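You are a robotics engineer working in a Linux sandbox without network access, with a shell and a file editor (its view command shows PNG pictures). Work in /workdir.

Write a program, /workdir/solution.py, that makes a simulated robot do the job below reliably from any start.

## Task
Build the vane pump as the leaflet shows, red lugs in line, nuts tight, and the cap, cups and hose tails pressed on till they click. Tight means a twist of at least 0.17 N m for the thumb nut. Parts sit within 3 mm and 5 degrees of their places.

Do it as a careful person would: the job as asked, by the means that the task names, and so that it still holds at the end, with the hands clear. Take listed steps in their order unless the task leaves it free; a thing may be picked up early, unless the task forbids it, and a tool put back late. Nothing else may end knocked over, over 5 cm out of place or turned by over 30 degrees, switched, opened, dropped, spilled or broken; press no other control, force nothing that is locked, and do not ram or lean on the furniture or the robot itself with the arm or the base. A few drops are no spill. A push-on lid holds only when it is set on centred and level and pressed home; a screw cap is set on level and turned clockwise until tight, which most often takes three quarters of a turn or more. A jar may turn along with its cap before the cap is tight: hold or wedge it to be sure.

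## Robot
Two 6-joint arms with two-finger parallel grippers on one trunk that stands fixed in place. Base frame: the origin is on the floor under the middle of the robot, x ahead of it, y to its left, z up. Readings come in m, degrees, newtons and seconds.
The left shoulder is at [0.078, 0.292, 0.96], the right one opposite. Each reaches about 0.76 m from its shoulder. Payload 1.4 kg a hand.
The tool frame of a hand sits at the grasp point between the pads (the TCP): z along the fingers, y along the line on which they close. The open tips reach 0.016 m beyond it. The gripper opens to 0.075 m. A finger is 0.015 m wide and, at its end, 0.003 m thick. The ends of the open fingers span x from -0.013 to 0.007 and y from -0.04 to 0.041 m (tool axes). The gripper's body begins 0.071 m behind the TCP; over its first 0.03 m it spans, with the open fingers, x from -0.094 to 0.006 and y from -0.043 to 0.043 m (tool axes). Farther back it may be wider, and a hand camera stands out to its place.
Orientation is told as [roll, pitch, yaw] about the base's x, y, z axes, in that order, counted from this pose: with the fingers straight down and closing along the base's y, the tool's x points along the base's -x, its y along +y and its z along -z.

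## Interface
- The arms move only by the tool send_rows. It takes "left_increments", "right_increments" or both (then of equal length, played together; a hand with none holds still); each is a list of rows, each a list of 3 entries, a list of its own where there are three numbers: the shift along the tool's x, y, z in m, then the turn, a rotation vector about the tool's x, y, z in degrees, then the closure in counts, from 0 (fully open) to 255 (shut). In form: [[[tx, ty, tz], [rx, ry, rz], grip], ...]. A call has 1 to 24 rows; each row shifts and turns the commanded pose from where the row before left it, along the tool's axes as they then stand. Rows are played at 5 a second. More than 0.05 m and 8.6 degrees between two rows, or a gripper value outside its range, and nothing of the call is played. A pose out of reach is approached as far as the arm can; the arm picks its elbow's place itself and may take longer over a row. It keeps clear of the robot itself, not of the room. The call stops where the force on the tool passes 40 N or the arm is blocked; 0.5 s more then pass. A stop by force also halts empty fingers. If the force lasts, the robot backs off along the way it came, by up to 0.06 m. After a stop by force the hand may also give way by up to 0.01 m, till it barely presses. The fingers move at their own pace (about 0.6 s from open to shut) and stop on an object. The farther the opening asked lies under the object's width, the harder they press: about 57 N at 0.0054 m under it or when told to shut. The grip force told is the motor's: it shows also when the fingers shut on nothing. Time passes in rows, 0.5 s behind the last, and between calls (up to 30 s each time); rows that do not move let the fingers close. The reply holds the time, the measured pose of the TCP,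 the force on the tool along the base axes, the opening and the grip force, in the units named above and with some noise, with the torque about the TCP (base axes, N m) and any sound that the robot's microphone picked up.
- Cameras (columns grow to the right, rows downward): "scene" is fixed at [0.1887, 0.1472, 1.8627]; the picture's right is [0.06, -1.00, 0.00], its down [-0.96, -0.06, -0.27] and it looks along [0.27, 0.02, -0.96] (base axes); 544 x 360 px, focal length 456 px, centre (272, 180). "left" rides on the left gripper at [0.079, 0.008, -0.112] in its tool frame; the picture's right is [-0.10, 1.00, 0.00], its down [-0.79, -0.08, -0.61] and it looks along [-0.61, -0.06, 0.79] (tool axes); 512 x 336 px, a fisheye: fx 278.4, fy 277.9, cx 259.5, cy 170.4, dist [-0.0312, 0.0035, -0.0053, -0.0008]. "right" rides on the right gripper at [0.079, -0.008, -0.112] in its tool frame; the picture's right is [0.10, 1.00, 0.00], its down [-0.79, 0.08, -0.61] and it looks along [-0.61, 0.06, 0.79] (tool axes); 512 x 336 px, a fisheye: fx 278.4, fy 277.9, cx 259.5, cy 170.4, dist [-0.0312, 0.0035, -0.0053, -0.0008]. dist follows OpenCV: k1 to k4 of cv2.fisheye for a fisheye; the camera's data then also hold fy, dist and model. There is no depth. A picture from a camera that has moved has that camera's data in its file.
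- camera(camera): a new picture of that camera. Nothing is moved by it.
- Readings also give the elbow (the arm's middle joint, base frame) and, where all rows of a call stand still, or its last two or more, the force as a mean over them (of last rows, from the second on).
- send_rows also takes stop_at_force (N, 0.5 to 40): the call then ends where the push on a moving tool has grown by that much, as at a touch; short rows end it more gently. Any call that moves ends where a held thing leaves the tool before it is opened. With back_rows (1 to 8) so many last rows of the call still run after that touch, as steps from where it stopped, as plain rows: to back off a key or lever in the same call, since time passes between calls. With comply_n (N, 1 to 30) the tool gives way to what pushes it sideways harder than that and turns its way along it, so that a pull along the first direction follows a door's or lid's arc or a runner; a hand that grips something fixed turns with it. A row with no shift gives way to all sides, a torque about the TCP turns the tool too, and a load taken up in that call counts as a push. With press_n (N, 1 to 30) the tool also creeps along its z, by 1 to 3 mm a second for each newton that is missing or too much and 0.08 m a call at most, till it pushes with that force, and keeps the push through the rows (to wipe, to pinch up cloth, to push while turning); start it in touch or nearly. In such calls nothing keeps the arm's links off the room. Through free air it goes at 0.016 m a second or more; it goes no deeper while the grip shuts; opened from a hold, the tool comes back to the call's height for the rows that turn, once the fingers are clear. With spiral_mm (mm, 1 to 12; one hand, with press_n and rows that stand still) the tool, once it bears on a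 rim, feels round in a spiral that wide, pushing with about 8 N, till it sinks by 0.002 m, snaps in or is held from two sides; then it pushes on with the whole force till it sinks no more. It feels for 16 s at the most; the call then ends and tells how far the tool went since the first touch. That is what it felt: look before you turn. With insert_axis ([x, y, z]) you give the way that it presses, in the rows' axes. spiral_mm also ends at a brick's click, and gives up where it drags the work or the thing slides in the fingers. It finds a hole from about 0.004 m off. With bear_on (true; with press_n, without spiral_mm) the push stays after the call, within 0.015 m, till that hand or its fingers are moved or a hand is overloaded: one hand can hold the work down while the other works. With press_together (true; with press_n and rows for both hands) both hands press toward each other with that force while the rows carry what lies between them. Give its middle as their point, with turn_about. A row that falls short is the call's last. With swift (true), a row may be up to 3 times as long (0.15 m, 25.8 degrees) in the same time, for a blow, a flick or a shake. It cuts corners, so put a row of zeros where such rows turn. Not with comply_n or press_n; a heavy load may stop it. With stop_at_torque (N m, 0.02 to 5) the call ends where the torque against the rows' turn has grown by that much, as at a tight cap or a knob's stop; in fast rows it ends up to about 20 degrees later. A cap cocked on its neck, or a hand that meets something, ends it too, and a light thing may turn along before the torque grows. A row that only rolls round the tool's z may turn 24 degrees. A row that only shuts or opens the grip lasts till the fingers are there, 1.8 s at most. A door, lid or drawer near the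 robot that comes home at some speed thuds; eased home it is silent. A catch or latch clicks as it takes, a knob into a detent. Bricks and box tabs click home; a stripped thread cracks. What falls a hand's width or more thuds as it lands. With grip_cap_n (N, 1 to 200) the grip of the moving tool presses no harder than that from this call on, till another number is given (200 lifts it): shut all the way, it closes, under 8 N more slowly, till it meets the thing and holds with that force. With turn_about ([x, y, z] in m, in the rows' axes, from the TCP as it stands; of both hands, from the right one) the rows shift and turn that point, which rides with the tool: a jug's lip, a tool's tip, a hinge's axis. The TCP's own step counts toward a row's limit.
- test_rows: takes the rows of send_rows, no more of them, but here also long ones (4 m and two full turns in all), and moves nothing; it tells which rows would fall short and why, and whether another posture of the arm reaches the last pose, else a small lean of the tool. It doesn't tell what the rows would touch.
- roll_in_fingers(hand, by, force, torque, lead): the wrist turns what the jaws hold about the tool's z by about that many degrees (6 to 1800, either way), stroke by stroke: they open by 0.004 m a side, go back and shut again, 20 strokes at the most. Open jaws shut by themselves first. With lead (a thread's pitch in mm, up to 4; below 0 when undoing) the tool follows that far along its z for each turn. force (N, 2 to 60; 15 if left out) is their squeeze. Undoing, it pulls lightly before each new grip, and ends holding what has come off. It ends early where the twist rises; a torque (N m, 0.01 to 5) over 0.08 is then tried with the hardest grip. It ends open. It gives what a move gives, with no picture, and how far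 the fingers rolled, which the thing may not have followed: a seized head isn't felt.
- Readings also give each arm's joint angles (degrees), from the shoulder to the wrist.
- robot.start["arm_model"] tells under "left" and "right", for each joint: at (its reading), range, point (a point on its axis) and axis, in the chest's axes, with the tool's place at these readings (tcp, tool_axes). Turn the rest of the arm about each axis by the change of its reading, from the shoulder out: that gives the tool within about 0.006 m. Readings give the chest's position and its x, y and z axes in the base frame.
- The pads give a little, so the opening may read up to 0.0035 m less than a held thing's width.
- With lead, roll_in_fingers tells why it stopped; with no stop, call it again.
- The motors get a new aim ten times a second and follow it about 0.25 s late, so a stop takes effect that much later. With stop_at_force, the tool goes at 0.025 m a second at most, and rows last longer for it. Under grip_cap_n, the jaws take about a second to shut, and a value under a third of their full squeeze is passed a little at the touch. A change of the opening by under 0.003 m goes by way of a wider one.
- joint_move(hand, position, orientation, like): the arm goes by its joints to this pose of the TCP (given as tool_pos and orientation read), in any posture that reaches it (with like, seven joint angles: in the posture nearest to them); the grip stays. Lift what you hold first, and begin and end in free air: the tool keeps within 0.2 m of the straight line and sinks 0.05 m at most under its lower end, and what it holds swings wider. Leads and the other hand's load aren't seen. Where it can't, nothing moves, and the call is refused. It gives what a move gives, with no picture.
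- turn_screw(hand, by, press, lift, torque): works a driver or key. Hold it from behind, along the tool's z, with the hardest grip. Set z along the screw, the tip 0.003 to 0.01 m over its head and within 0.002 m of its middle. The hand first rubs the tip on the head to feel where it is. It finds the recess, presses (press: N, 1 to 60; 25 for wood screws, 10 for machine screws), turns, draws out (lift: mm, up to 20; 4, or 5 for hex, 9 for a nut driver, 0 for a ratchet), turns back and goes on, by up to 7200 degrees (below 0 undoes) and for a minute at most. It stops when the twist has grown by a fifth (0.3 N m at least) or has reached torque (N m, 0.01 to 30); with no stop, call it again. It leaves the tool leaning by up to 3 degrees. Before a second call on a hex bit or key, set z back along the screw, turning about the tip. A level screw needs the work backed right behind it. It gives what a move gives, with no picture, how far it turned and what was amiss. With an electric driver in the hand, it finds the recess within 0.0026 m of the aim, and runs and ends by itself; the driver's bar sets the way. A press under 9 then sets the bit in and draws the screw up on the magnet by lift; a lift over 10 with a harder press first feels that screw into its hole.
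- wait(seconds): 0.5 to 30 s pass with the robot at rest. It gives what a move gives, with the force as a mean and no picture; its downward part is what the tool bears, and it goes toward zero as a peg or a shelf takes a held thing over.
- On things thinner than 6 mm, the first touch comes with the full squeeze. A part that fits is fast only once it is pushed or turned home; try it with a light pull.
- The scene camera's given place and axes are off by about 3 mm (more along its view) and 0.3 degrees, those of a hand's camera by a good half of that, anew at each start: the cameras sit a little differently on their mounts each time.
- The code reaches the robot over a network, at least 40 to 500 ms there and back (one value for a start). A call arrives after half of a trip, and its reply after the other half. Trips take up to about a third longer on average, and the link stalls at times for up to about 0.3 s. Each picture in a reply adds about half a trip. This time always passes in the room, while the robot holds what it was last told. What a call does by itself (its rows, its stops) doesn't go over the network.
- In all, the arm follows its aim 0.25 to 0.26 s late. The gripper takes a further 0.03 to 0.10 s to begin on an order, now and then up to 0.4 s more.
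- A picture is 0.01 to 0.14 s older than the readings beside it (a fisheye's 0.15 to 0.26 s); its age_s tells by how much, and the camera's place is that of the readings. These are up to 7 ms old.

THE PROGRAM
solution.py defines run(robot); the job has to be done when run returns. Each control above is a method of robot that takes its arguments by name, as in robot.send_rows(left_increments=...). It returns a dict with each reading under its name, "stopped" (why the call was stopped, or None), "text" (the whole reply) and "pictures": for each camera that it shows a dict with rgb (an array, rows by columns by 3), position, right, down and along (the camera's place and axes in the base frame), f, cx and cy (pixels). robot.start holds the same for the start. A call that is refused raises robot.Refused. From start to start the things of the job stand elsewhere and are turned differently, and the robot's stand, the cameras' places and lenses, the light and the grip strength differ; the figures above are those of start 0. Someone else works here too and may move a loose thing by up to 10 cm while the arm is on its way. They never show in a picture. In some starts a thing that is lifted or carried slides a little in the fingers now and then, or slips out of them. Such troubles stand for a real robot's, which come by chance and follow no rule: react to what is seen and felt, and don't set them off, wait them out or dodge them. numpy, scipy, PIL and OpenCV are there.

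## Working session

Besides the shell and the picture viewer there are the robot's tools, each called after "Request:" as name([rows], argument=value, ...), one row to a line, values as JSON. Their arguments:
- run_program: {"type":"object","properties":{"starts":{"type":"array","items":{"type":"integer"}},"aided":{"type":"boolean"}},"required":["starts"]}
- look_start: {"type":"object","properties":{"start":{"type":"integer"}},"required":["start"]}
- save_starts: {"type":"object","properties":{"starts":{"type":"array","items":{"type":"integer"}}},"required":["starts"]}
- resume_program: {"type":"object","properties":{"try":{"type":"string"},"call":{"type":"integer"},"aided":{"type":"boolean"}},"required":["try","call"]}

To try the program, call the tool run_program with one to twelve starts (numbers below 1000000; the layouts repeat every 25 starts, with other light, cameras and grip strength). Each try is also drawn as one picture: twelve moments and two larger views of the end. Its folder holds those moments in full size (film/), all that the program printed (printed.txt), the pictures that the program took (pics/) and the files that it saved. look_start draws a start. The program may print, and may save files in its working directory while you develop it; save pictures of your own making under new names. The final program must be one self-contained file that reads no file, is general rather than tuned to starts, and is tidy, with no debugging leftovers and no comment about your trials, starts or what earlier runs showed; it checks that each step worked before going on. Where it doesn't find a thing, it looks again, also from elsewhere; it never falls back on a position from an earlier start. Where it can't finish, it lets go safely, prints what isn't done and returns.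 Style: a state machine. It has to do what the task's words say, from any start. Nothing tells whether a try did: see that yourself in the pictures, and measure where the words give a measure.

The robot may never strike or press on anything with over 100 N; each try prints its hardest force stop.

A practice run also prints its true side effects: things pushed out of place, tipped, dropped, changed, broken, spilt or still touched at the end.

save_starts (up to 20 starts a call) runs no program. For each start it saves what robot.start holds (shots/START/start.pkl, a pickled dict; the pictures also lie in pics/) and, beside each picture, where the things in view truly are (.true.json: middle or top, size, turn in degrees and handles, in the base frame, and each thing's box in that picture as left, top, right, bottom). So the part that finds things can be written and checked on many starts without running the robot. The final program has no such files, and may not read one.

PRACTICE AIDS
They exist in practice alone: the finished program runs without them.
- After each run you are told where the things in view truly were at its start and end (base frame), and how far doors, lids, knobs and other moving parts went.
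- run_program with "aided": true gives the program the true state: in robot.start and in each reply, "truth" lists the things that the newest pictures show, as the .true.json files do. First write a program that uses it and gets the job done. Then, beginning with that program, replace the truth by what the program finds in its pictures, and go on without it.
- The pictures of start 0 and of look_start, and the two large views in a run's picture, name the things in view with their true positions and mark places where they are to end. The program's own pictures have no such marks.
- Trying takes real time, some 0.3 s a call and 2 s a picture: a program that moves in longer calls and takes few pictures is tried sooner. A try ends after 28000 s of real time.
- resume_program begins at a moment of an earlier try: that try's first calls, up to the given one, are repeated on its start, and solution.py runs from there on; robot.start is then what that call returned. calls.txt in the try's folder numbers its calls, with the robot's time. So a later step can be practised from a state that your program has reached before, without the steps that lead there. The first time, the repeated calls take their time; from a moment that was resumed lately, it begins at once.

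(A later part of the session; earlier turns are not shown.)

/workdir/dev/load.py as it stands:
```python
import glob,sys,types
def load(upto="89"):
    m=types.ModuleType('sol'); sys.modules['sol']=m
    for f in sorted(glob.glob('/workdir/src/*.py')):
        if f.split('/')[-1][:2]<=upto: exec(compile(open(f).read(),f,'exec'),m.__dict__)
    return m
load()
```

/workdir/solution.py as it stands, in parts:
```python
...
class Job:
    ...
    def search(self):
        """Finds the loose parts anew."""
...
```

Request:
run_program(starts=[325,327,328,332,335,339,340,342,344,345,346,348])

```text
start 325: the program ran to its end; ended at 1752 s after 862 calls; force stops 0; side effects: none; picture: runs/071_start325/film.png
truly, at the start (base frame, m): slotted rotor middle [0.38, 0.406, 0.755], turned 87.0 degrees; cylinder ring middle [0.573, 0.311, 0.755], turned 90.0 degrees; end plate middle [0.614, 0.49, 0.75], turned 84.0 degrees; carbon vane middle [0.509, 0.499, 0.763], turned -24.0 degrees; carbon vane middle [0.496, 0.47, 0.763], turned -24.0 degrees; carbon vane middle [0.483, 0.44, 0.763], turned -24.0 degrees; carbon vane middle [0.471, 0.411, 0.763], turned -24.0 degrees; dowel pin middle [0.328, -0.127, 0.754], turned 2.0 degrees; dowel pin middle [0.618, -0.174, 0.754], turned -110.0 degrees; ball bearing middle [0.696, -0.121, 0.744], turned -163.0 degrees; felt filter middle [0.398, 0.053, 0.753], turned -117.0 degrees; felt filter middle [0.691, -0.173, 0.753], turned -151.0 degrees; thumb nut middle [0.525, -0.23, 0.751], turned -92.0 degrees; thumb nut middle [0.557, -0.158, 0.752], turned -34.0 degrees; thumb nut middle [0.473, -0.068, 0.769], turned 138.0 degrees; blue hose tail middle [0.453, 0.116, 0.761], turned -90.0 degrees
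truly, at the end (base frame, m): cylinder ring middle [0.547, 0.095, 0.807], turned -90.0 degrees; end plate middle [0.547, 0.095, 0.832], turned -90.0 degrees; thumb nut middle [0.53, 0.059, 0.842], turned -64.0 degrees; thumb nut middle [0.53, 0.131, 0.842], turned -2.0 degrees; thumb nut middle [0.592, 0.095, 0.842], turned 131.0 degrees; blue hose tail middle [0.513, 0.183, 0.768], turned -88.0 degrees; red hose tail middle [0.513, 0.007, 0.768], turned 177.0 degrees; bearing cap middle [0.547, 0.095, 0.848], turned 143.0 degrees; filter cup middle [0.565, 0.007, 0.785], turned -168.0 degrees; filter cup middle [0.565, 0.183, 0.785], turned -165.0 degrees; vane rack middle [0.49, 0.456, 0.748], turned -114.0 degrees; knurled nut middle [0.447, 0.595, 0.75], turned -90.0 degrees; parts board middle [0.467, -0.16, 0.753], turned -90.0 degrees; knurled nut middle [0.512, 0.595, 0.75], turned -90.0 degrees
Fitted 20 of 20 parts
Nuts tightened with 0.37, 0.31, 0.34 N m

start 327: the program ran to its end; ended at 1553 s after 779 calls; force stops 0; side effects: none; picture: runs/071_start327/film.png
truly, at the start (base frame, m): slotted rotor middle [0.634, 0.196, 0.755], turned -83.0 degrees; cylinder ring middle [0.516, 0.326, 0.755], turned -175.0 degrees; end plate middle [0.564, 0.467, 0.75], turned -79.0 degrees; carbon vane middle [0.388, 0.49, 0.763], turned -14.0 degrees; carbon vane middle [0.38, 0.459, 0.763], turned -14.0 degrees; carbon vane middle [0.372, 0.428, 0.763], turned -14.0 degrees; carbon vane middle [0.364, 0.397, 0.763], turned -14.0 degrees; dowel pin middle [0.382, -0.007, 0.754], turned 8.0 degrees; dowel pin middle [0.406, -0.305, 0.754], turned -16.0 degrees; ball bearing middle [0.611, -0.064, 0.744], turned -150.0 degrees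; felt filter middle [0.588, -0.18, 0.753], turned 151.0 degrees; felt filter middle [0.732, -0.244, 0.753], turned 49.0 degrees; thumb nut middle [0.357, 0.163, 0.752], turned -148.0 degrees; thumb nut middle [0.481, -0.253, 0.769], turned -61.0 degrees; thumb nut middle [0.314, 0.058, 0.752], turned -17.0 degrees; blue hose tail middle [0.629, 0.003, 0.761], turned -5.0 degrees
truly, at the end (base frame, m): cylinder ring middle [0.497, 0.095, 0.807], turned -90.0 degrees; end plate middle [0.497, 0.096, 0.832], turned -90.0 degrees; thumb nut middle [0.542, 0.095, 0.842], turned -145.0 degrees; thumb nut middle [0.48, 0.059, 0.842], turned -26.0 degrees; thumb nut middle [0.48, 0.131, 0.842], turned -16.0 degrees; blue hose tail middle [0.463, 0.183, 0.768], turned 38.0 degrees; red hose tail middle [0.463, 0.007, 0.768], turned 40.0 degrees; bearing cap middle [0.497, 0.096, 0.848], turned -75.0 degrees; filter cup middle [0.515, 0.007, 0.785], turned 23.0 degrees; filter cup middle [0.515, 0.183, 0.785], turned 88.0 degrees; vane rack middle [0.375, 0.444, 0.748], turned -105.0 degrees; parts board middle [0.444, -0.164, 0.753], turned -78.0 degrees; knurled nut middle [0.462, 0.595, 0.75], turned -90.0 degrees; spacer collar middle [0.397, 0.66, 0.747], turned -44.0 degrees; guide roller middle [0.532, 0.595, 0.76], turned -90.0 degrees; spacer collar middle [0.462, 0.66, 0.747], turned 25.0 degrees
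A vane is being drawn in: its slot shows a gap of 4 mm
A vane is being drawn in: its slot shows a gap of 4 mm
A vane is being drawn in: its slot shows a gap of 3 mm
Fitted 20 of 20 parts
Nuts tightened with 0.46, 0.33, 0.40 N m

start 328: the program ran to its end; ended at 1734 s after 855 calls; force stops 0; side effects: none; picture: runs/071_start328/film.png
truly, at the start (base frame, m): slotted rotor middle [0.571, -0.071, 0.755], turned -118.0 degrees; cylinder ring middle [0.461, 0.159, 0.755], turned -113.0 degrees; end plate middle [0.485, 0.337, 0.75], turned -75.0 degrees; carbon vane middle [0.319, 0.227, 0.763], turned -18.0 degrees; carbon vane middle [0.309, 0.196, 0.763], turned -18.0 degrees; carbon vane middle [0.299, 0.166, 0.763], turned -18.0 degrees; carbon vane middle [0.289, 0.136, 0.763], turned -18.0 degrees; dowel pin middle [0.431, -0.425, 0.754], turned -153.0 degrees; dowel pin middle [0.362, -0.064, 0.754], turned 48.0 degrees; ball bearing middle [0.292, 0.025, 0.744], turned 28.0 degrees; felt filter middle [0.325, -0.076, 0.753], turned -150.0 degrees; felt filter middle [0.567, -0.254, 0.753], turned 122.0 degrees; thumb nut middle [0.341, -0.156, 0.752], turned 29.0 degrees; thumb nut middle [0.378, -0.393, 0.769], turned 154.0 degrees; thumb nut middle [0.45, -0.216, 0.752], turned -42.0 degrees; blue hose tail middle [0.529, -0.354, 0.761], turned -152.0 degrees
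truly, at the end (base frame, m): cylinder ring middle [0.447, -0.054, 0.807], turned -90.0 degrees; end plate middle [0.447, -0.054, 0.832], turned -90.0 degrees; felt filter middle [0.464, 0.033, 0.785], turned -123.0 degrees; thumb nut middle [0.43, -0.019, 0.842], turned 31.0 degrees; thumb nut middle [0.43, -0.091, 0.842], turned -100.0 degrees; thumb nut middle [0.492, -0.055, 0.842], turned -46.0 degrees; blue hose tail middle [0.413, 0.033, 0.768], turned -77.0 degrees; red hose tail middle [0.413, -0.143, 0.768], turned 29.0 degrees; bearing cap middle [0.447, -0.054, 0.848], turned -12.0 degrees; filter cup middle [0.465, 0.033, 0.785], turned 148.0 degrees; filter cup middle [0.465, -0.143, 0.785], turned -171.0 degrees; knurled nut middle [0.347, 0.445, 0.75], turned -90.0 degrees; parts board middle [0.362, -0.32, 0.753], turned -90.0 degrees; knurled nut middle [0.412, 0.445, 0.75], turned -90.0 degrees; vane rack middle [0.304, 0.183, 0.748], turned -108.0 degrees; guide roller middle [0.482, 0.445, 0.76], turned -90.0 degrees
GRASP was interrupted: stopped in row 7 (left hand): the held thing left the tool; the commanded pose is now the measured one
Fitted 20 of 20 parts
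Nuts tightened with 0.35, 0.32, 0.37 N m

start 332: the program ran to its end; ended at 1966 s after 832 calls; force stops 0; side effects: none; picture: runs/071_start332/film.png
truly, at the start (base frame, m): slotted rotor middle [0.413, 0.169, 0.755], turned 88.0 degrees; cylinder ring middle [0.573, 0.182, 0.755], turned 89.0 degrees; end plate middle [0.517, 0.352, 0.75], turned 126.0 degrees; carbon vane middle [0.389, 0.35, 0.763], turned -22.0 degrees; carbon vane middle [0.377, 0.32, 0.763], turned -22.0 degrees; carbon vane middle [0.365, 0.29, 0.763], turned -22.0 degrees; carbon vane middle [0.353, 0.261, 0.763], turned -22.0 degrees; dowel pin middle [0.516, -0.278, 0.754], turned 31.0 degrees; ball bearing middle [0.613, -0.144, 0.744], turned 7.0 degrees; felt filter middle [0.355, -0.118, 0.753], turned -31.0 degrees; felt filter middle [0.657, -0.374, 0.753], turned -53.0 degrees; thumb nut middle [0.381, -0.033, 0.752], turned -33.0 degrees; thumb nut middle [0.354, 0.066, 0.752], turned 95.0 degrees; thumb nut middle [0.442, -0.211, 0.769], turned -167.0 degrees; blue hose tail middle [0.706, -0.332, 0.761], turned 69.0 degrees; red hose tail middle [0.401, -0.425, 0.761], turned 0.0 degrees
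truly, at the end (base frame, m): cylinder ring middle [0.498, -0.005, 0.807], turned -90.0 degrees; end plate middle [0.497, -0.005, 0.832], turned -90.0 degrees; felt filter middle [0.514, 0.083, 0.785], turned 1.0 degrees; felt filter middle [0.514, -0.093, 0.785], turned -31.0 degrees; thumb nut middle [0.48, 0.031, 0.842], turned -42.0 degrees; thumb nut middle [0.48, -0.041, 0.842], turned 49.0 degrees; thumb nut middle [0.542, -0.005, 0.842], turned -164.0 degrees; blue hose tail middle [0.463, 0.083, 0.768], turned 69.0 degrees; red hose tail middle [0.463, -0.093, 0.768], turned 44.0 degrees; bearing cap middle [0.497, -0.005, 0.848], turned -121.0 degrees; filter cup middle [0.515, -0.093, 0.785], turned 125.0 degrees; filter cup middle [0.515, 0.083, 0.785], turned 169.0 degrees; vane rack middle [0.372, 0.306, 0.748], turned -112.0 degrees; parts board middle [0.417, -0.26, 0.753], turned -90.0 degrees; knurled nut middle [0.462, 0.495, 0.75], turned -90.0 degrees; guide roller middle [0.532, 0.495, 0.76], turned -90.0 degrees
Fitted 20 of 20 parts
Nuts tightened with 0.38, 0.42, 0.33 N m

start 335: the program ran to its end; ended at 1591 s after 767 calls; force stops 0; side effects: none; picture: runs/071_start335/film.png
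truly, at the start (base frame, m): slotted rotor middle [0.262, 0.308, 0.755], turned -132.0 degrees; cylinder ring middle [0.534, 0.325, 0.755], turned -98.0 degrees; end plate middle [0.539, 0.486, 0.75], turned -34.0 degrees; carbon vane middle [0.393, 0.514, 0.763], turned -13.0 degrees; carbon vane middle [0.386, 0.483, 0.763], turned -13.0 degrees; carbon vane middle [0.379, 0.451, 0.763], turned -13.0 degrees; carbon vane middle [0.372, 0.42, 0.763], turned -13.0 degrees; dowel pin middle [0.225, 0.014, 0.754], turned 138.0 degrees; dowel pin middle [0.599, -0.027, 0.754], turned -143.0 degrees; ball bearing middle [0.408, 0.332, 0.744], turned 178.0 degrees; felt filter middle [0.57, 0.015, 0.753], turned -25.0 degrees; felt filter middle [0.564, -0.062, 0.753], turned 85.0 degrees; thumb nut middle [0.483, -0.054, 0.752], turned 150.0 degrees; thumb nut middle [0.342, 0.084, 0.752], turned -41.0 degrees; thumb nut middle [0.277, -0.193, 0.752], turned 175.0 degrees; blue hose tail middle [0.571, -0.142, 0.761], turned 64.0 degrees
truly, at the end (base frame, m): cylinder ring middle [0.447, 0.095, 0.807], turned -90.0 degrees; end plate middle [0.448, 0.095, 0.832], turned -90.0 degrees; thumb nut middle [0.43, 0.059, 0.842], turned 132.0 degrees; thumb nut middle [0.492, 0.095, 0.842], turned -52.0 degrees; thumb nut middle [0.43, 0.131, 0.842], turned -154.0 degrees; blue hose tail middle [0.413, 0.183, 0.768], turned 80.0 degrees; red hose tail middle [0.413, 0.007, 0.768], turned 39.0 degrees; bearing cap middle [0.447, 0.095, 0.848], turned 22.0 degrees; filter cup middle [0.465, 0.007, 0.785], turned -127.0 degrees; filter cup middle [0.465, 0.183, 0.785], turned -115.0 degrees; vane rack middle [0.382, 0.467, 0.748], turned -103.0 degrees; parts board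 middle [0.367, -0.16, 0.753], turned -90.0 degrees; vane pump base middle [0.447, 0.095, 0.794], turned -90.0 degrees; guide roller middle [0.542, 0.595, 0.76], turned -90.0 degrees; spacer collar middle [0.347, 0.72, 0.747], turned -67.0 degrees
Fitted 20 of 20 parts
Nuts tightened with 0.37, 0.30, 0.40 N m

start 339: the program ran to its end; ended at 1901 s after 764 calls; force stops 0; side effects: none; picture: runs/071_start339/film.png
truly, at the start (base frame, m): slotted rotor middle [0.619, 0.081, 0.755], turned -173.0 degrees; cylinder ring middle [0.53, 0.211, 0.755], turned -90.0 degrees; end plate middle [0.604, 0.345, 0.75], turned -20.0 degrees; carbon vane middle [0.358, 0.252, 0.763], turned 30.0 degrees; carbon vane middle [0.374, 0.225, 0.763], turned 30.0 degrees; carbon vane middle [0.391, 0.197, 0.763], turned 30.0 degrees; carbon vane middle [0.407, 0.17, 0.763], turned 30.0 degrees; dowel pin middle [0.523, -0.356, 0.758], turned 85.0 degrees; dowel pin middle [0.413, -0.148, 0.754], turned 39.0 degrees; ball bearing middle [0.344, 0.078, 0.744], turned 177.0 degrees; felt filter middle [0.613, -0.119, 0.753], turned 101.0 degrees; felt filter middle [0.607, -0.012, 0.753], turned -136.0 degrees; thumb nut middle [0.343, -0.065, 0.752], turned 67.0 degrees; thumb nut middle [0.545, -0.254, 0.769], turned -174.0 degrees; thumb nut middle [0.345, -0.386, 0.752], turned 30.0 degrees; blue hose tail middle [0.391, 0.034, 0.761], turned -88.0 degrees
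truly, at the end (base frame, m): cylinder ring middle [0.497, -0.005, 0.807], turned -90.0 degrees; end plate middle [0.497, -0.005, 0.832], turned -90.0 degrees; thumb nut middle [0.48, 0.031, 0.842], turned 73.0 degrees; thumb nut middle [0.48, -0.041, 0.842], turned -58.0 degrees; thumb nut middle [0.542, -0.005, 0.842], turned 65.0 degrees; blue hose tail middle [0.463, 0.083, 0.768], turned -88.0 degrees; red hose tail middle [0.463, -0.093, 0.768], turned -108.0 degrees; bearing cap middle [0.497, -0.005, 0.848], turned -61.0 degrees; filter cup middle [0.515, -0.093, 0.785], turned -119.0 degrees; filter cup middle [0.515, 0.083, 0.785], turned -88.0 degrees; vane rack middle [0.379, 0.217, 0.748], turned -60.0 degrees; parts board middle [0.521, -0.282, 0.753], turned -108.0 degrees; spacer collar middle [0.397, 0.62, 0.747], turned -67.0 degrees; guide roller middle [0.532, 0.495, 0.76], turned -90.0 degrees; spacer collar middle [0.462, 0.62, 0.747], turned 2.0 degrees; spacer collar middle [0.397, 0.68, 0.747], turned -90.0 degrees
Fitted 20 of 20 parts
Nuts tightened with 0.40, 0.43, 0.30 N m

start 340: the program ran to its end; ended at 1557 s after 715 calls; force stops 0; side effects: none; picture: runs/071_start340/film.png
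truly, at the start (base frame, m): slotted rotor middle [0.666, 0.287, 0.755], turned -81.0 degrees; cylinder ring middle [0.296, 0.011, 0.755], turned -24.0 degrees; end plate middle [0.499, 0.163, 0.75], turned -63.0 degrees; carbon vane middle [0.342, 0.216, 0.763], turned -23.0 degrees; carbon vane middle [0.329, 0.187, 0.763], turned -23.0 degrees; carbon vane middle [0.317, 0.157, 0.763], turned -23.0 degrees; carbon vane middle [0.305, 0.128, 0.763], turned -23.0 degrees; dowel pin middle [0.258, -0.088, 0.754], turned -8.0 degrees; ball bearing middle [0.249, -0.339, 0.744], turned -80.0 degrees; felt filter middle [0.529, -0.35, 0.753], turned 25.0 degrees; felt filter middle [0.518, -0.464, 0.753], turned -55.0 degrees; thumb nut middle [0.581, -0.142, 0.752], turned 65.0 degrees; thumb nut middle [0.601, -0.383, 0.752], turned -139.0 degrees; thumb nut middle [0.445, -0.213, 0.752], turned 102.0 degrees; blue hose tail middle [0.241, -0.276, 0.761], turned 57.0 degrees; red hose tail middle [0.575, -0.194, 0.761], turned -41.0 degrees
truly, at the end (base frame, m): cylinder ring middle [0.447, -0.055, 0.807], turned -90.0 degrees; end plate middle [0.447, -0.054, 0.832], turned -90.0 degrees; felt filter middle [0.464, -0.143, 0.785], turned 36.0 degrees; felt filter middle [0.465, 0.033, 0.785], turned 14.0 degrees; thumb nut middle [0.43, -0.091, 0.842], turned 106.0 degrees; thumb nut middle [0.43, -0.019, 0.842], turned -105.0 degrees; thumb nut middle [0.492, -0.055, 0.842], turned 92.0 degrees; blue hose tail middle [0.413, 0.033, 0.768], turned 42.0 degrees; red hose tail middle [0.413, -0.143, 0.768], turned -22.0 degrees; bearing cap middle [0.447, -0.054, 0.848], turned 48.0 degrees; filter cup middle [0.465, -0.143, 0.785], turned -130.0 degrees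; filter cup middle [0.465, 0.033, 0.785], turned 72.0 degrees; knurled nut middle [0.347, 0.445, 0.75], turned -90.0 degrees; parts board middle [0.367, -0.31, 0.753], turned -90.0 degrees; knurled nut middle [0.412, 0.445, 0.75], turned -90.0 degrees; spacer collar middle [0.347, 0.51, 0.747], turned -44.0 degrees
Fitted 20 of 20 parts
Nuts tightened with 0.50, 0.42, 0.34 N m

start 342: the program ran to its end; ended at 1605 s after 750 calls; force stops 0; side effects: none; picture: runs/071_start342/film.png
truly, at the start (base frame, m): slotted rotor middle [0.41, 0.178, 0.755], turned 55.0 degrees; cylinder ring middle [0.538, 0.201, 0.755], turned -113.0 degrees; end plate middle [0.66, 0.392, 0.75], turned -90.0 degrees; carbon vane middle [0.416, 0.404, 0.763], turned 31.0 degrees; carbon vane middle [0.432, 0.377, 0.763], turned 31.0 degrees; carbon vane middle [0.448, 0.349, 0.763], turned 31.0 degrees; carbon vane middle [0.464, 0.321, 0.763], turned 31.0 degrees; dowel pin middle [0.404, 0.033, 0.754], turned 42.0 degrees; dowel pin middle [0.344, 0.074, 0.754], turned -128.0 degrees; ball bearing middle [0.586, -0.207, 0.744], turned 20.0 degrees; felt filter middle [0.636, -0.181, 0.753], turned -157.0 degrees; felt filter middle [0.322, -0.146, 0.753], turned 42.0 degrees; thumb nut middle [0.325, -0.054, 0.752], turned 44.0 degrees; thumb nut middle [0.632, -0.396, 0.752], turned 112.0 degrees; thumb nut middle [0.373, -0.385, 0.752], turned 24.0 degrees; blue hose tail middle [0.519, -0.193, 0.761], turned 172.0 degrees
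truly, at the end (base frame, m): cylinder ring middle [0.497, -0.004, 0.807], turned -90.0 degrees; end plate middle [0.497, -0.005, 0.832], turned -90.0 degrees; thumb nut middle [0.542, -0.005, 0.842], turned 64.0 degrees; thumb nut middle [0.48, 0.031, 0.842], turned 136.0 degrees; thumb nut middle [0.48, -0.041, 0.842], turned 159.0 degrees; blue hose tail middle [0.463, 0.083, 0.768], turned 142.0 degrees; red hose tail middle [0.463, -0.093, 0.768], turned 130.0 degrees; bearing cap middle [0.496, -0.005, 0.848], turned 66.0 degrees; filter cup middle [0.515, -0.093, 0.785], turned -158.0 degrees; filter cup middle [0.515, 0.083, 0.785], turned 20.0 degrees; vane rack middle [0.44, 0.364, 0.748], turned -60.0 degrees; parts board middle [0.417, -0.26, 0.753], turned -90.0 degrees; spacer collar middle [0.397, 0.56, 0.747], turned -44.0 degrees; spacer collar middle [0.462, 0.56, 0.747], turned 25.0 degrees; spacer collar middle [0.397, 0.62, 0.747], turned -67.0 degrees; guide roller middle [0.532, 0.495, 0.76], turned -90.0 degrees
Fitted 20 of 20 parts
Nuts tightened with 0.36, 0.33, 0.32 N m

start 344: the program ran to its end; ended at 1628 s after 797 calls; force stops 0; side effects: none; picture: runs/071_start344/film.png
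truly, at the start (base frame, m): slotted rotor middle [0.611, 0.123, 0.755], turned -110.0 degrees; cylinder ring middle [0.342, 0.118, 0.755], turned 111.0 degrees; end plate middle [0.568, 0.37, 0.75], turned -62.0 degrees; carbon vane middle [0.442, 0.431, 0.763], turned -19.0 degrees; carbon vane middle [0.431, 0.401, 0.763], turned -19.0 degrees; carbon vane middle [0.42, 0.371, 0.763], turned -19.0 degrees; carbon vane middle [0.41, 0.341, 0.763], turned -19.0 degrees; dowel pin middle [0.611, -0.224, 0.754], turned 103.0 degrees; dowel pin middle [0.501, -0.112, 0.754], turned -88.0 degrees; ball bearing middle [0.514, -0.242, 0.744], turned -112.0 degrees; felt filter middle [0.588, -0.063, 0.753], turned 18.0 degrees; felt filter middle [0.612, -0.181, 0.753], turned -36.0 degrees; thumb nut middle [0.646, -0.274, 0.752], turned -94.0 degrees; thumb nut middle [0.325, -0.061, 0.752], turned 117.0 degrees; thumb nut middle [0.405, -0.244, 0.769], turned 47.0 degrees; blue hose tail middle [0.325, 0.0, 0.761], turned 146.0 degrees
truly, at the end (base frame, m): cylinder ring middle [0.497, 0.096, 0.807], turned -90.0 degrees; end plate middle [0.497, 0.095, 0.832], turned -91.0 degrees; thumb nut middle [0.48, 0.131, 0.842], turned -54.0 degrees; thumb nut middle [0.542, 0.095, 0.842], turned 152.0 degrees; thumb nut middle [0.48, 0.059, 0.842], turned 67.0 degrees; blue hose tail middle [0.463, 0.183, 0.768], turned 147.0 degrees; red hose tail middle [0.463, 0.007, 0.768], turned -24.0 degrees; bearing cap middle [0.497, 0.095, 0.848], turned -27.0 degrees; filter cup middle [0.515, 0.007, 0.785], turned 95.0 degrees; filter cup middle [0.515, 0.183, 0.785], turned 3.0 degrees; vane rack middle [0.426, 0.387, 0.748], turned -109.0 degrees; parts board middle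 [0.415, -0.159, 0.753], turned -92.0 degrees; knurled nut middle [0.462, 0.595, 0.75], turned -90.0 degrees; guide roller middle [0.532, 0.595, 0.76], turned -90.0 degrees; vane pump base middle [0.497, 0.095, 0.794], turned -90.0 degrees
Fitted 20 of 20 parts
Nuts tightened with 0.45, 0.34, 0.48 N m

start 345: the program ran to its end; ended at 1826 s after 972 calls; force stops 0; side effects: none; picture: runs/071_start345/film.png
truly, at the start (base frame, m): slotted rotor middle [0.431, 0.186, 0.755], turned -7.0 degrees; cylinder ring middle [0.543, 0.207, 0.755], turned -90.0 degrees; end plate middle [0.577, 0.399, 0.75], turned 180.0 degrees; carbon vane middle [0.3, 0.327, 0.763], turned 27.0 degrees; carbon vane middle [0.315, 0.299, 0.763], turned 27.0 degrees; carbon vane middle [0.329, 0.27, 0.763], turned 27.0 degrees; carbon vane middle [0.344, 0.242, 0.763], turned 27.0 degrees; dowel pin middle [0.538, -0.241, 0.754], turned -80.0 degrees; dowel pin middle [0.278, -0.314, 0.754], turned -105.0 degrees; ball bearing middle [0.32, -0.028, 0.744], turned 12.0 degrees; felt filter middle [0.651, -0.152, 0.753], turned 162.0 degrees; felt filter middle [0.351, 0.025, 0.753], turned -24.0 degrees; thumb nut middle [0.53, -0.197, 0.752], turned -54.0 degrees; thumb nut middle [0.432, -0.227, 0.769], turned 24.0 degrees; thumb nut middle [0.293, -0.148, 0.752], turned -117.0 degrees; blue hose tail middle [0.657, -0.071, 0.761], turned 95.0 degrees
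truly, at the end (base frame, m): cylinder ring middle [0.498, -0.004, 0.807], turned -90.0 degrees; end plate middle [0.498, -0.004, 0.832], turned -90.0 degrees; thumb nut middle [0.542, -0.005, 0.842], turned -50.0 degrees; thumb nut middle [0.48, 0.031, 0.842], turned 48.0 degrees; thumb nut middle [0.48, -0.041, 0.842], turned -129.0 degrees; blue hose tail middle [0.478, -0.198, 0.75], turned -169.0 degrees; red hose tail middle [0.6, -0.193, 0.761], turned -122.0 degrees; bearing cap middle [0.497, -0.004, 0.848], turned 122.0 degrees; filter cup middle [0.515, 0.083, 0.785], turned 162.0 degrees; filter cup middle [0.515, -0.093, 0.785], turned -65.0 degrees; vane rack middle [0.321, 0.284, 0.748], turned -62.0 degrees; parts board middle [0.409, -0.287, 0.753], turned -100.0 degrees; knurled nut middle [0.397, 0.495, 0.75], turned -90.0 degrees; knurled nut middle [0.462, 0.495, 0.75], turned -90.0 degrees; spacer collar middle [0.397, 0.56, 0.747], turned -44.0 degrees; spacer collar middle [0.462, 0.56, 0.747], turned 25.0 degrees
Fitted 18 of 20 parts
Nuts tightened with 0.43, 0.40, 0.39 N m
Not done: blue hose tail, red hose tail

start 346: the program ran to its end; ended at 1689 s after 768 calls; force stops 0; side effects: none; picture: runs/071_start346/film.png
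truly, at the start (base frame, m): slotted rotor middle [0.302, -0.022, 0.755], turned -81.0 degrees; cylinder ring middle [0.504, 0.246, 0.755], turned 70.0 degrees; end plate middle [0.471, 0.421, 0.75], turned 111.0 degrees; carbon vane middle [0.306, 0.421, 0.763], turned -2.0 degrees; carbon vane middle [0.305, 0.389, 0.763], turned -2.0 degrees; carbon vane middle [0.303, 0.357, 0.763], turned -2.0 degrees; carbon vane middle [0.302, 0.325, 0.763], turned -2.0 degrees; ball bearing middle [0.25, -0.294, 0.744], turned 21.0 degrees; felt filter middle [0.251, -0.128, 0.753], turned 59.0 degrees; felt filter middle [0.309, -0.38, 0.753], turned -70.0 degrees; thumb nut middle [0.262, -0.209, 0.752], turned 109.0 degrees; thumb nut middle [0.596, -0.365, 0.752], turned 136.0 degrees; thumb nut middle [0.611, -0.287, 0.752], turned -83.0 degrees; blue hose tail middle [0.594, 0.037, 0.761], turned 133.0 degrees; red hose tail middle [0.481, -0.206, 0.761], turned 29.0 degrees; bearing cap middle [0.298, 0.094, 0.757], turned -43.0 degrees
truly, at the end (base frame, m): cylinder ring middle [0.447, 0.045, 0.807], turned -90.0 degrees; end plate middle [0.447, 0.045, 0.832], turned -90.0 degrees; thumb nut middle [0.43, 0.009, 0.842], turned 80.0 degrees; thumb nut middle [0.43, 0.081, 0.842], turned -162.0 degrees; thumb nut middle [0.492, 0.045, 0.842], turned -53.0 degrees; blue hose tail middle [0.413, 0.133, 0.768], turned 163.0 degrees; red hose tail middle [0.413, -0.043, 0.768], turned -61.0 degrees; bearing cap middle [0.446, 0.045, 0.848], turned -44.0 degrees; filter cup middle [0.465, 0.133, 0.785], turned 8.0 degrees; filter cup middle [0.465, -0.043, 0.785], turned 74.0 degrees; vane rack middle [0.304, 0.373, 0.748], turned -93.0 degrees; parts board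 middle [0.367, -0.21, 0.753], turned -90.0 degrees; spacer collar middle [0.347, 0.67, 0.747], turned -67.0 degrees; guide roller middle [0.542, 0.545, 0.76], turned -90.0 degrees; spacer collar middle [0.412, 0.67, 0.747], turned 2.0 degrees; vane pump base middle [0.447, 0.045, 0.794], turned -90.0 degrees
Fitted 20 of 20 parts
Nuts tightened with 0.31, 0.33, 0.31 N m

start 348: the program ran to its end; ended at 1839 s after 814 calls; force stops 0; side effects: none; picture: runs/071_start348/film.png
truly, at the start (base frame, m): slotted rotor middle [0.319, 0.173, 0.755], turned -5.0 degrees; cylinder ring middle [0.504, 0.204, 0.755], turned 86.0 degrees; end plate middle [0.662, 0.345, 0.75], turned -47.0 degrees; carbon vane middle [0.507, 0.4, 0.763], turned -38.0 degrees; carbon vane middle [0.487, 0.375, 0.763], turned -38.0 degrees; carbon vane middle [0.467, 0.35, 0.763], turned -38.0 degrees; carbon vane middle [0.448, 0.325, 0.763], turned -38.0 degrees; dowel pin middle [0.365, 0.078, 0.754], turned -177.0 degrees; dowel pin middle [0.517, -0.315, 0.754], turned 128.0 degrees; ball bearing middle [0.306, -0.064, 0.744], turned -156.0 degrees; felt filter middle [0.606, -0.452, 0.753], turned 23.0 degrees; felt filter middle [0.302, -0.118, 0.753], turned -171.0 degrees; thumb nut middle [0.475, -0.168, 0.752], turned 172.0 degrees; thumb nut middle [0.393, -0.108, 0.752], turned 0.0 degrees; thumb nut middle [0.437, -0.417, 0.752], turned 80.0 degrees; blue hose tail middle [0.379, -0.028, 0.761], turned -96.0 degrees
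truly, at the end (base frame, m): cylinder ring middle [0.497, -0.005, 0.807], turned -90.0 degrees; end plate middle [0.497, -0.005, 0.832], turned -90.0 degrees; thumb nut middle [0.48, 0.031, 0.842], turned 171.0 degrees; thumb nut middle [0.48, -0.041, 0.842], turned -76.0 degrees; thumb nut middle [0.542, -0.005, 0.842], turned 115.0 degrees; blue hose tail middle [0.463, 0.083, 0.768], turned -80.0 degrees; red hose tail middle [0.463, -0.093, 0.768], turned -128.0 degrees; bearing cap middle [0.496, -0.005, 0.848], turned 15.0 degrees; filter cup middle [0.515, 0.083, 0.785], turned 104.0 degrees; filter cup middle [0.515, -0.093, 0.785], turned -61.0 degrees; parts board middle [0.417, -0.26, 0.753], turned -90.0 degrees; vane rack middle [0.475, 0.36, 0.748], turned -128.0 degrees; spacer collar middle [0.397, 0.56, 0.747], turned -44.0 degrees; spacer collar middle [0.462, 0.56, 0.747], turned 25.0 degrees; guide roller middle [0.532, 0.495, 0.76], turned -90.0 degrees; spacer collar middle [0.397, 0.62, 0.747], turned -67.0 degrees
CARRY was interrupted: stopped in row 12 (left hand): the held thing left the tool; the commanded pose is now the measured one
Fitted 20 of 20 parts
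Nuts tightened with 0.37, 0.33, 0.33 N m
```

```bash
cd /workdir; cd dev; (python fv.py 071 > /tmp/fv.log 2>&1 &); cd ..; python - <<'E'
import cv2, numpy as np, glob, json, re
d='/workdir/runs/071_start345/'
num=lambda f:int(re.search(r'(\d+)_\w+\.png',f)[1])
fs=sorted(glob.glob(d+'pics/*t.png'),key=num)
fs=[f for f in fs if num(f)>690]; print([num(f) for f in fs])
ims=[]
for f in fs[:64]:
    im=cv2.imread(f)[0:270,76:436]; im=cv2.resize(im,(200,150),interpolation=cv2.INTER_AREA); cv2.putText(im,f.split('/')[-1][:-4],(4,14),0,.45,(0,255,255),1); ims.append(im)
ims+=[ims[0]*0]*(-len(ims)%8)
cv2.imwrite('/workdir/v/b.png',np.vstack([np.hstack(ims[i:i+8]) for i in range(0,len(ims),8)]))
E
```

```text
[693, 696, 707, 710, 715, 719, 721, 733, 737, 741, 745, 747, 758, 762, 766, 770, 772, 782, 786, 789, 793, 796, 811, 815, 819, 823, 825, 839, 843, 846, 854, 857, 859, 861, 863, 865, 867, 870, 872, 874, 876, 878, 880, 882, 884, 886, 888, 890, 892, 895, 897, 899, 901, 903, 905, 908, 910, 912, 914, 916, 918, 921, 923, 925, 927, 929, 931, 933, 935, 937, 939, 941, 943, 946, 948, 950, 952, 954, 956, 958, 960, 962, 964, 967, 969, 972, 974, 976, 978, 980, 982, 984, 986, 988, 990, 993, 995, 998, 1000, 1002, 1004, 1006, 1008, 1010, 1012, 1014, 1016, 1018, 1020, 1023, 1025, 1028, 1030, 1032, 1034]
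```

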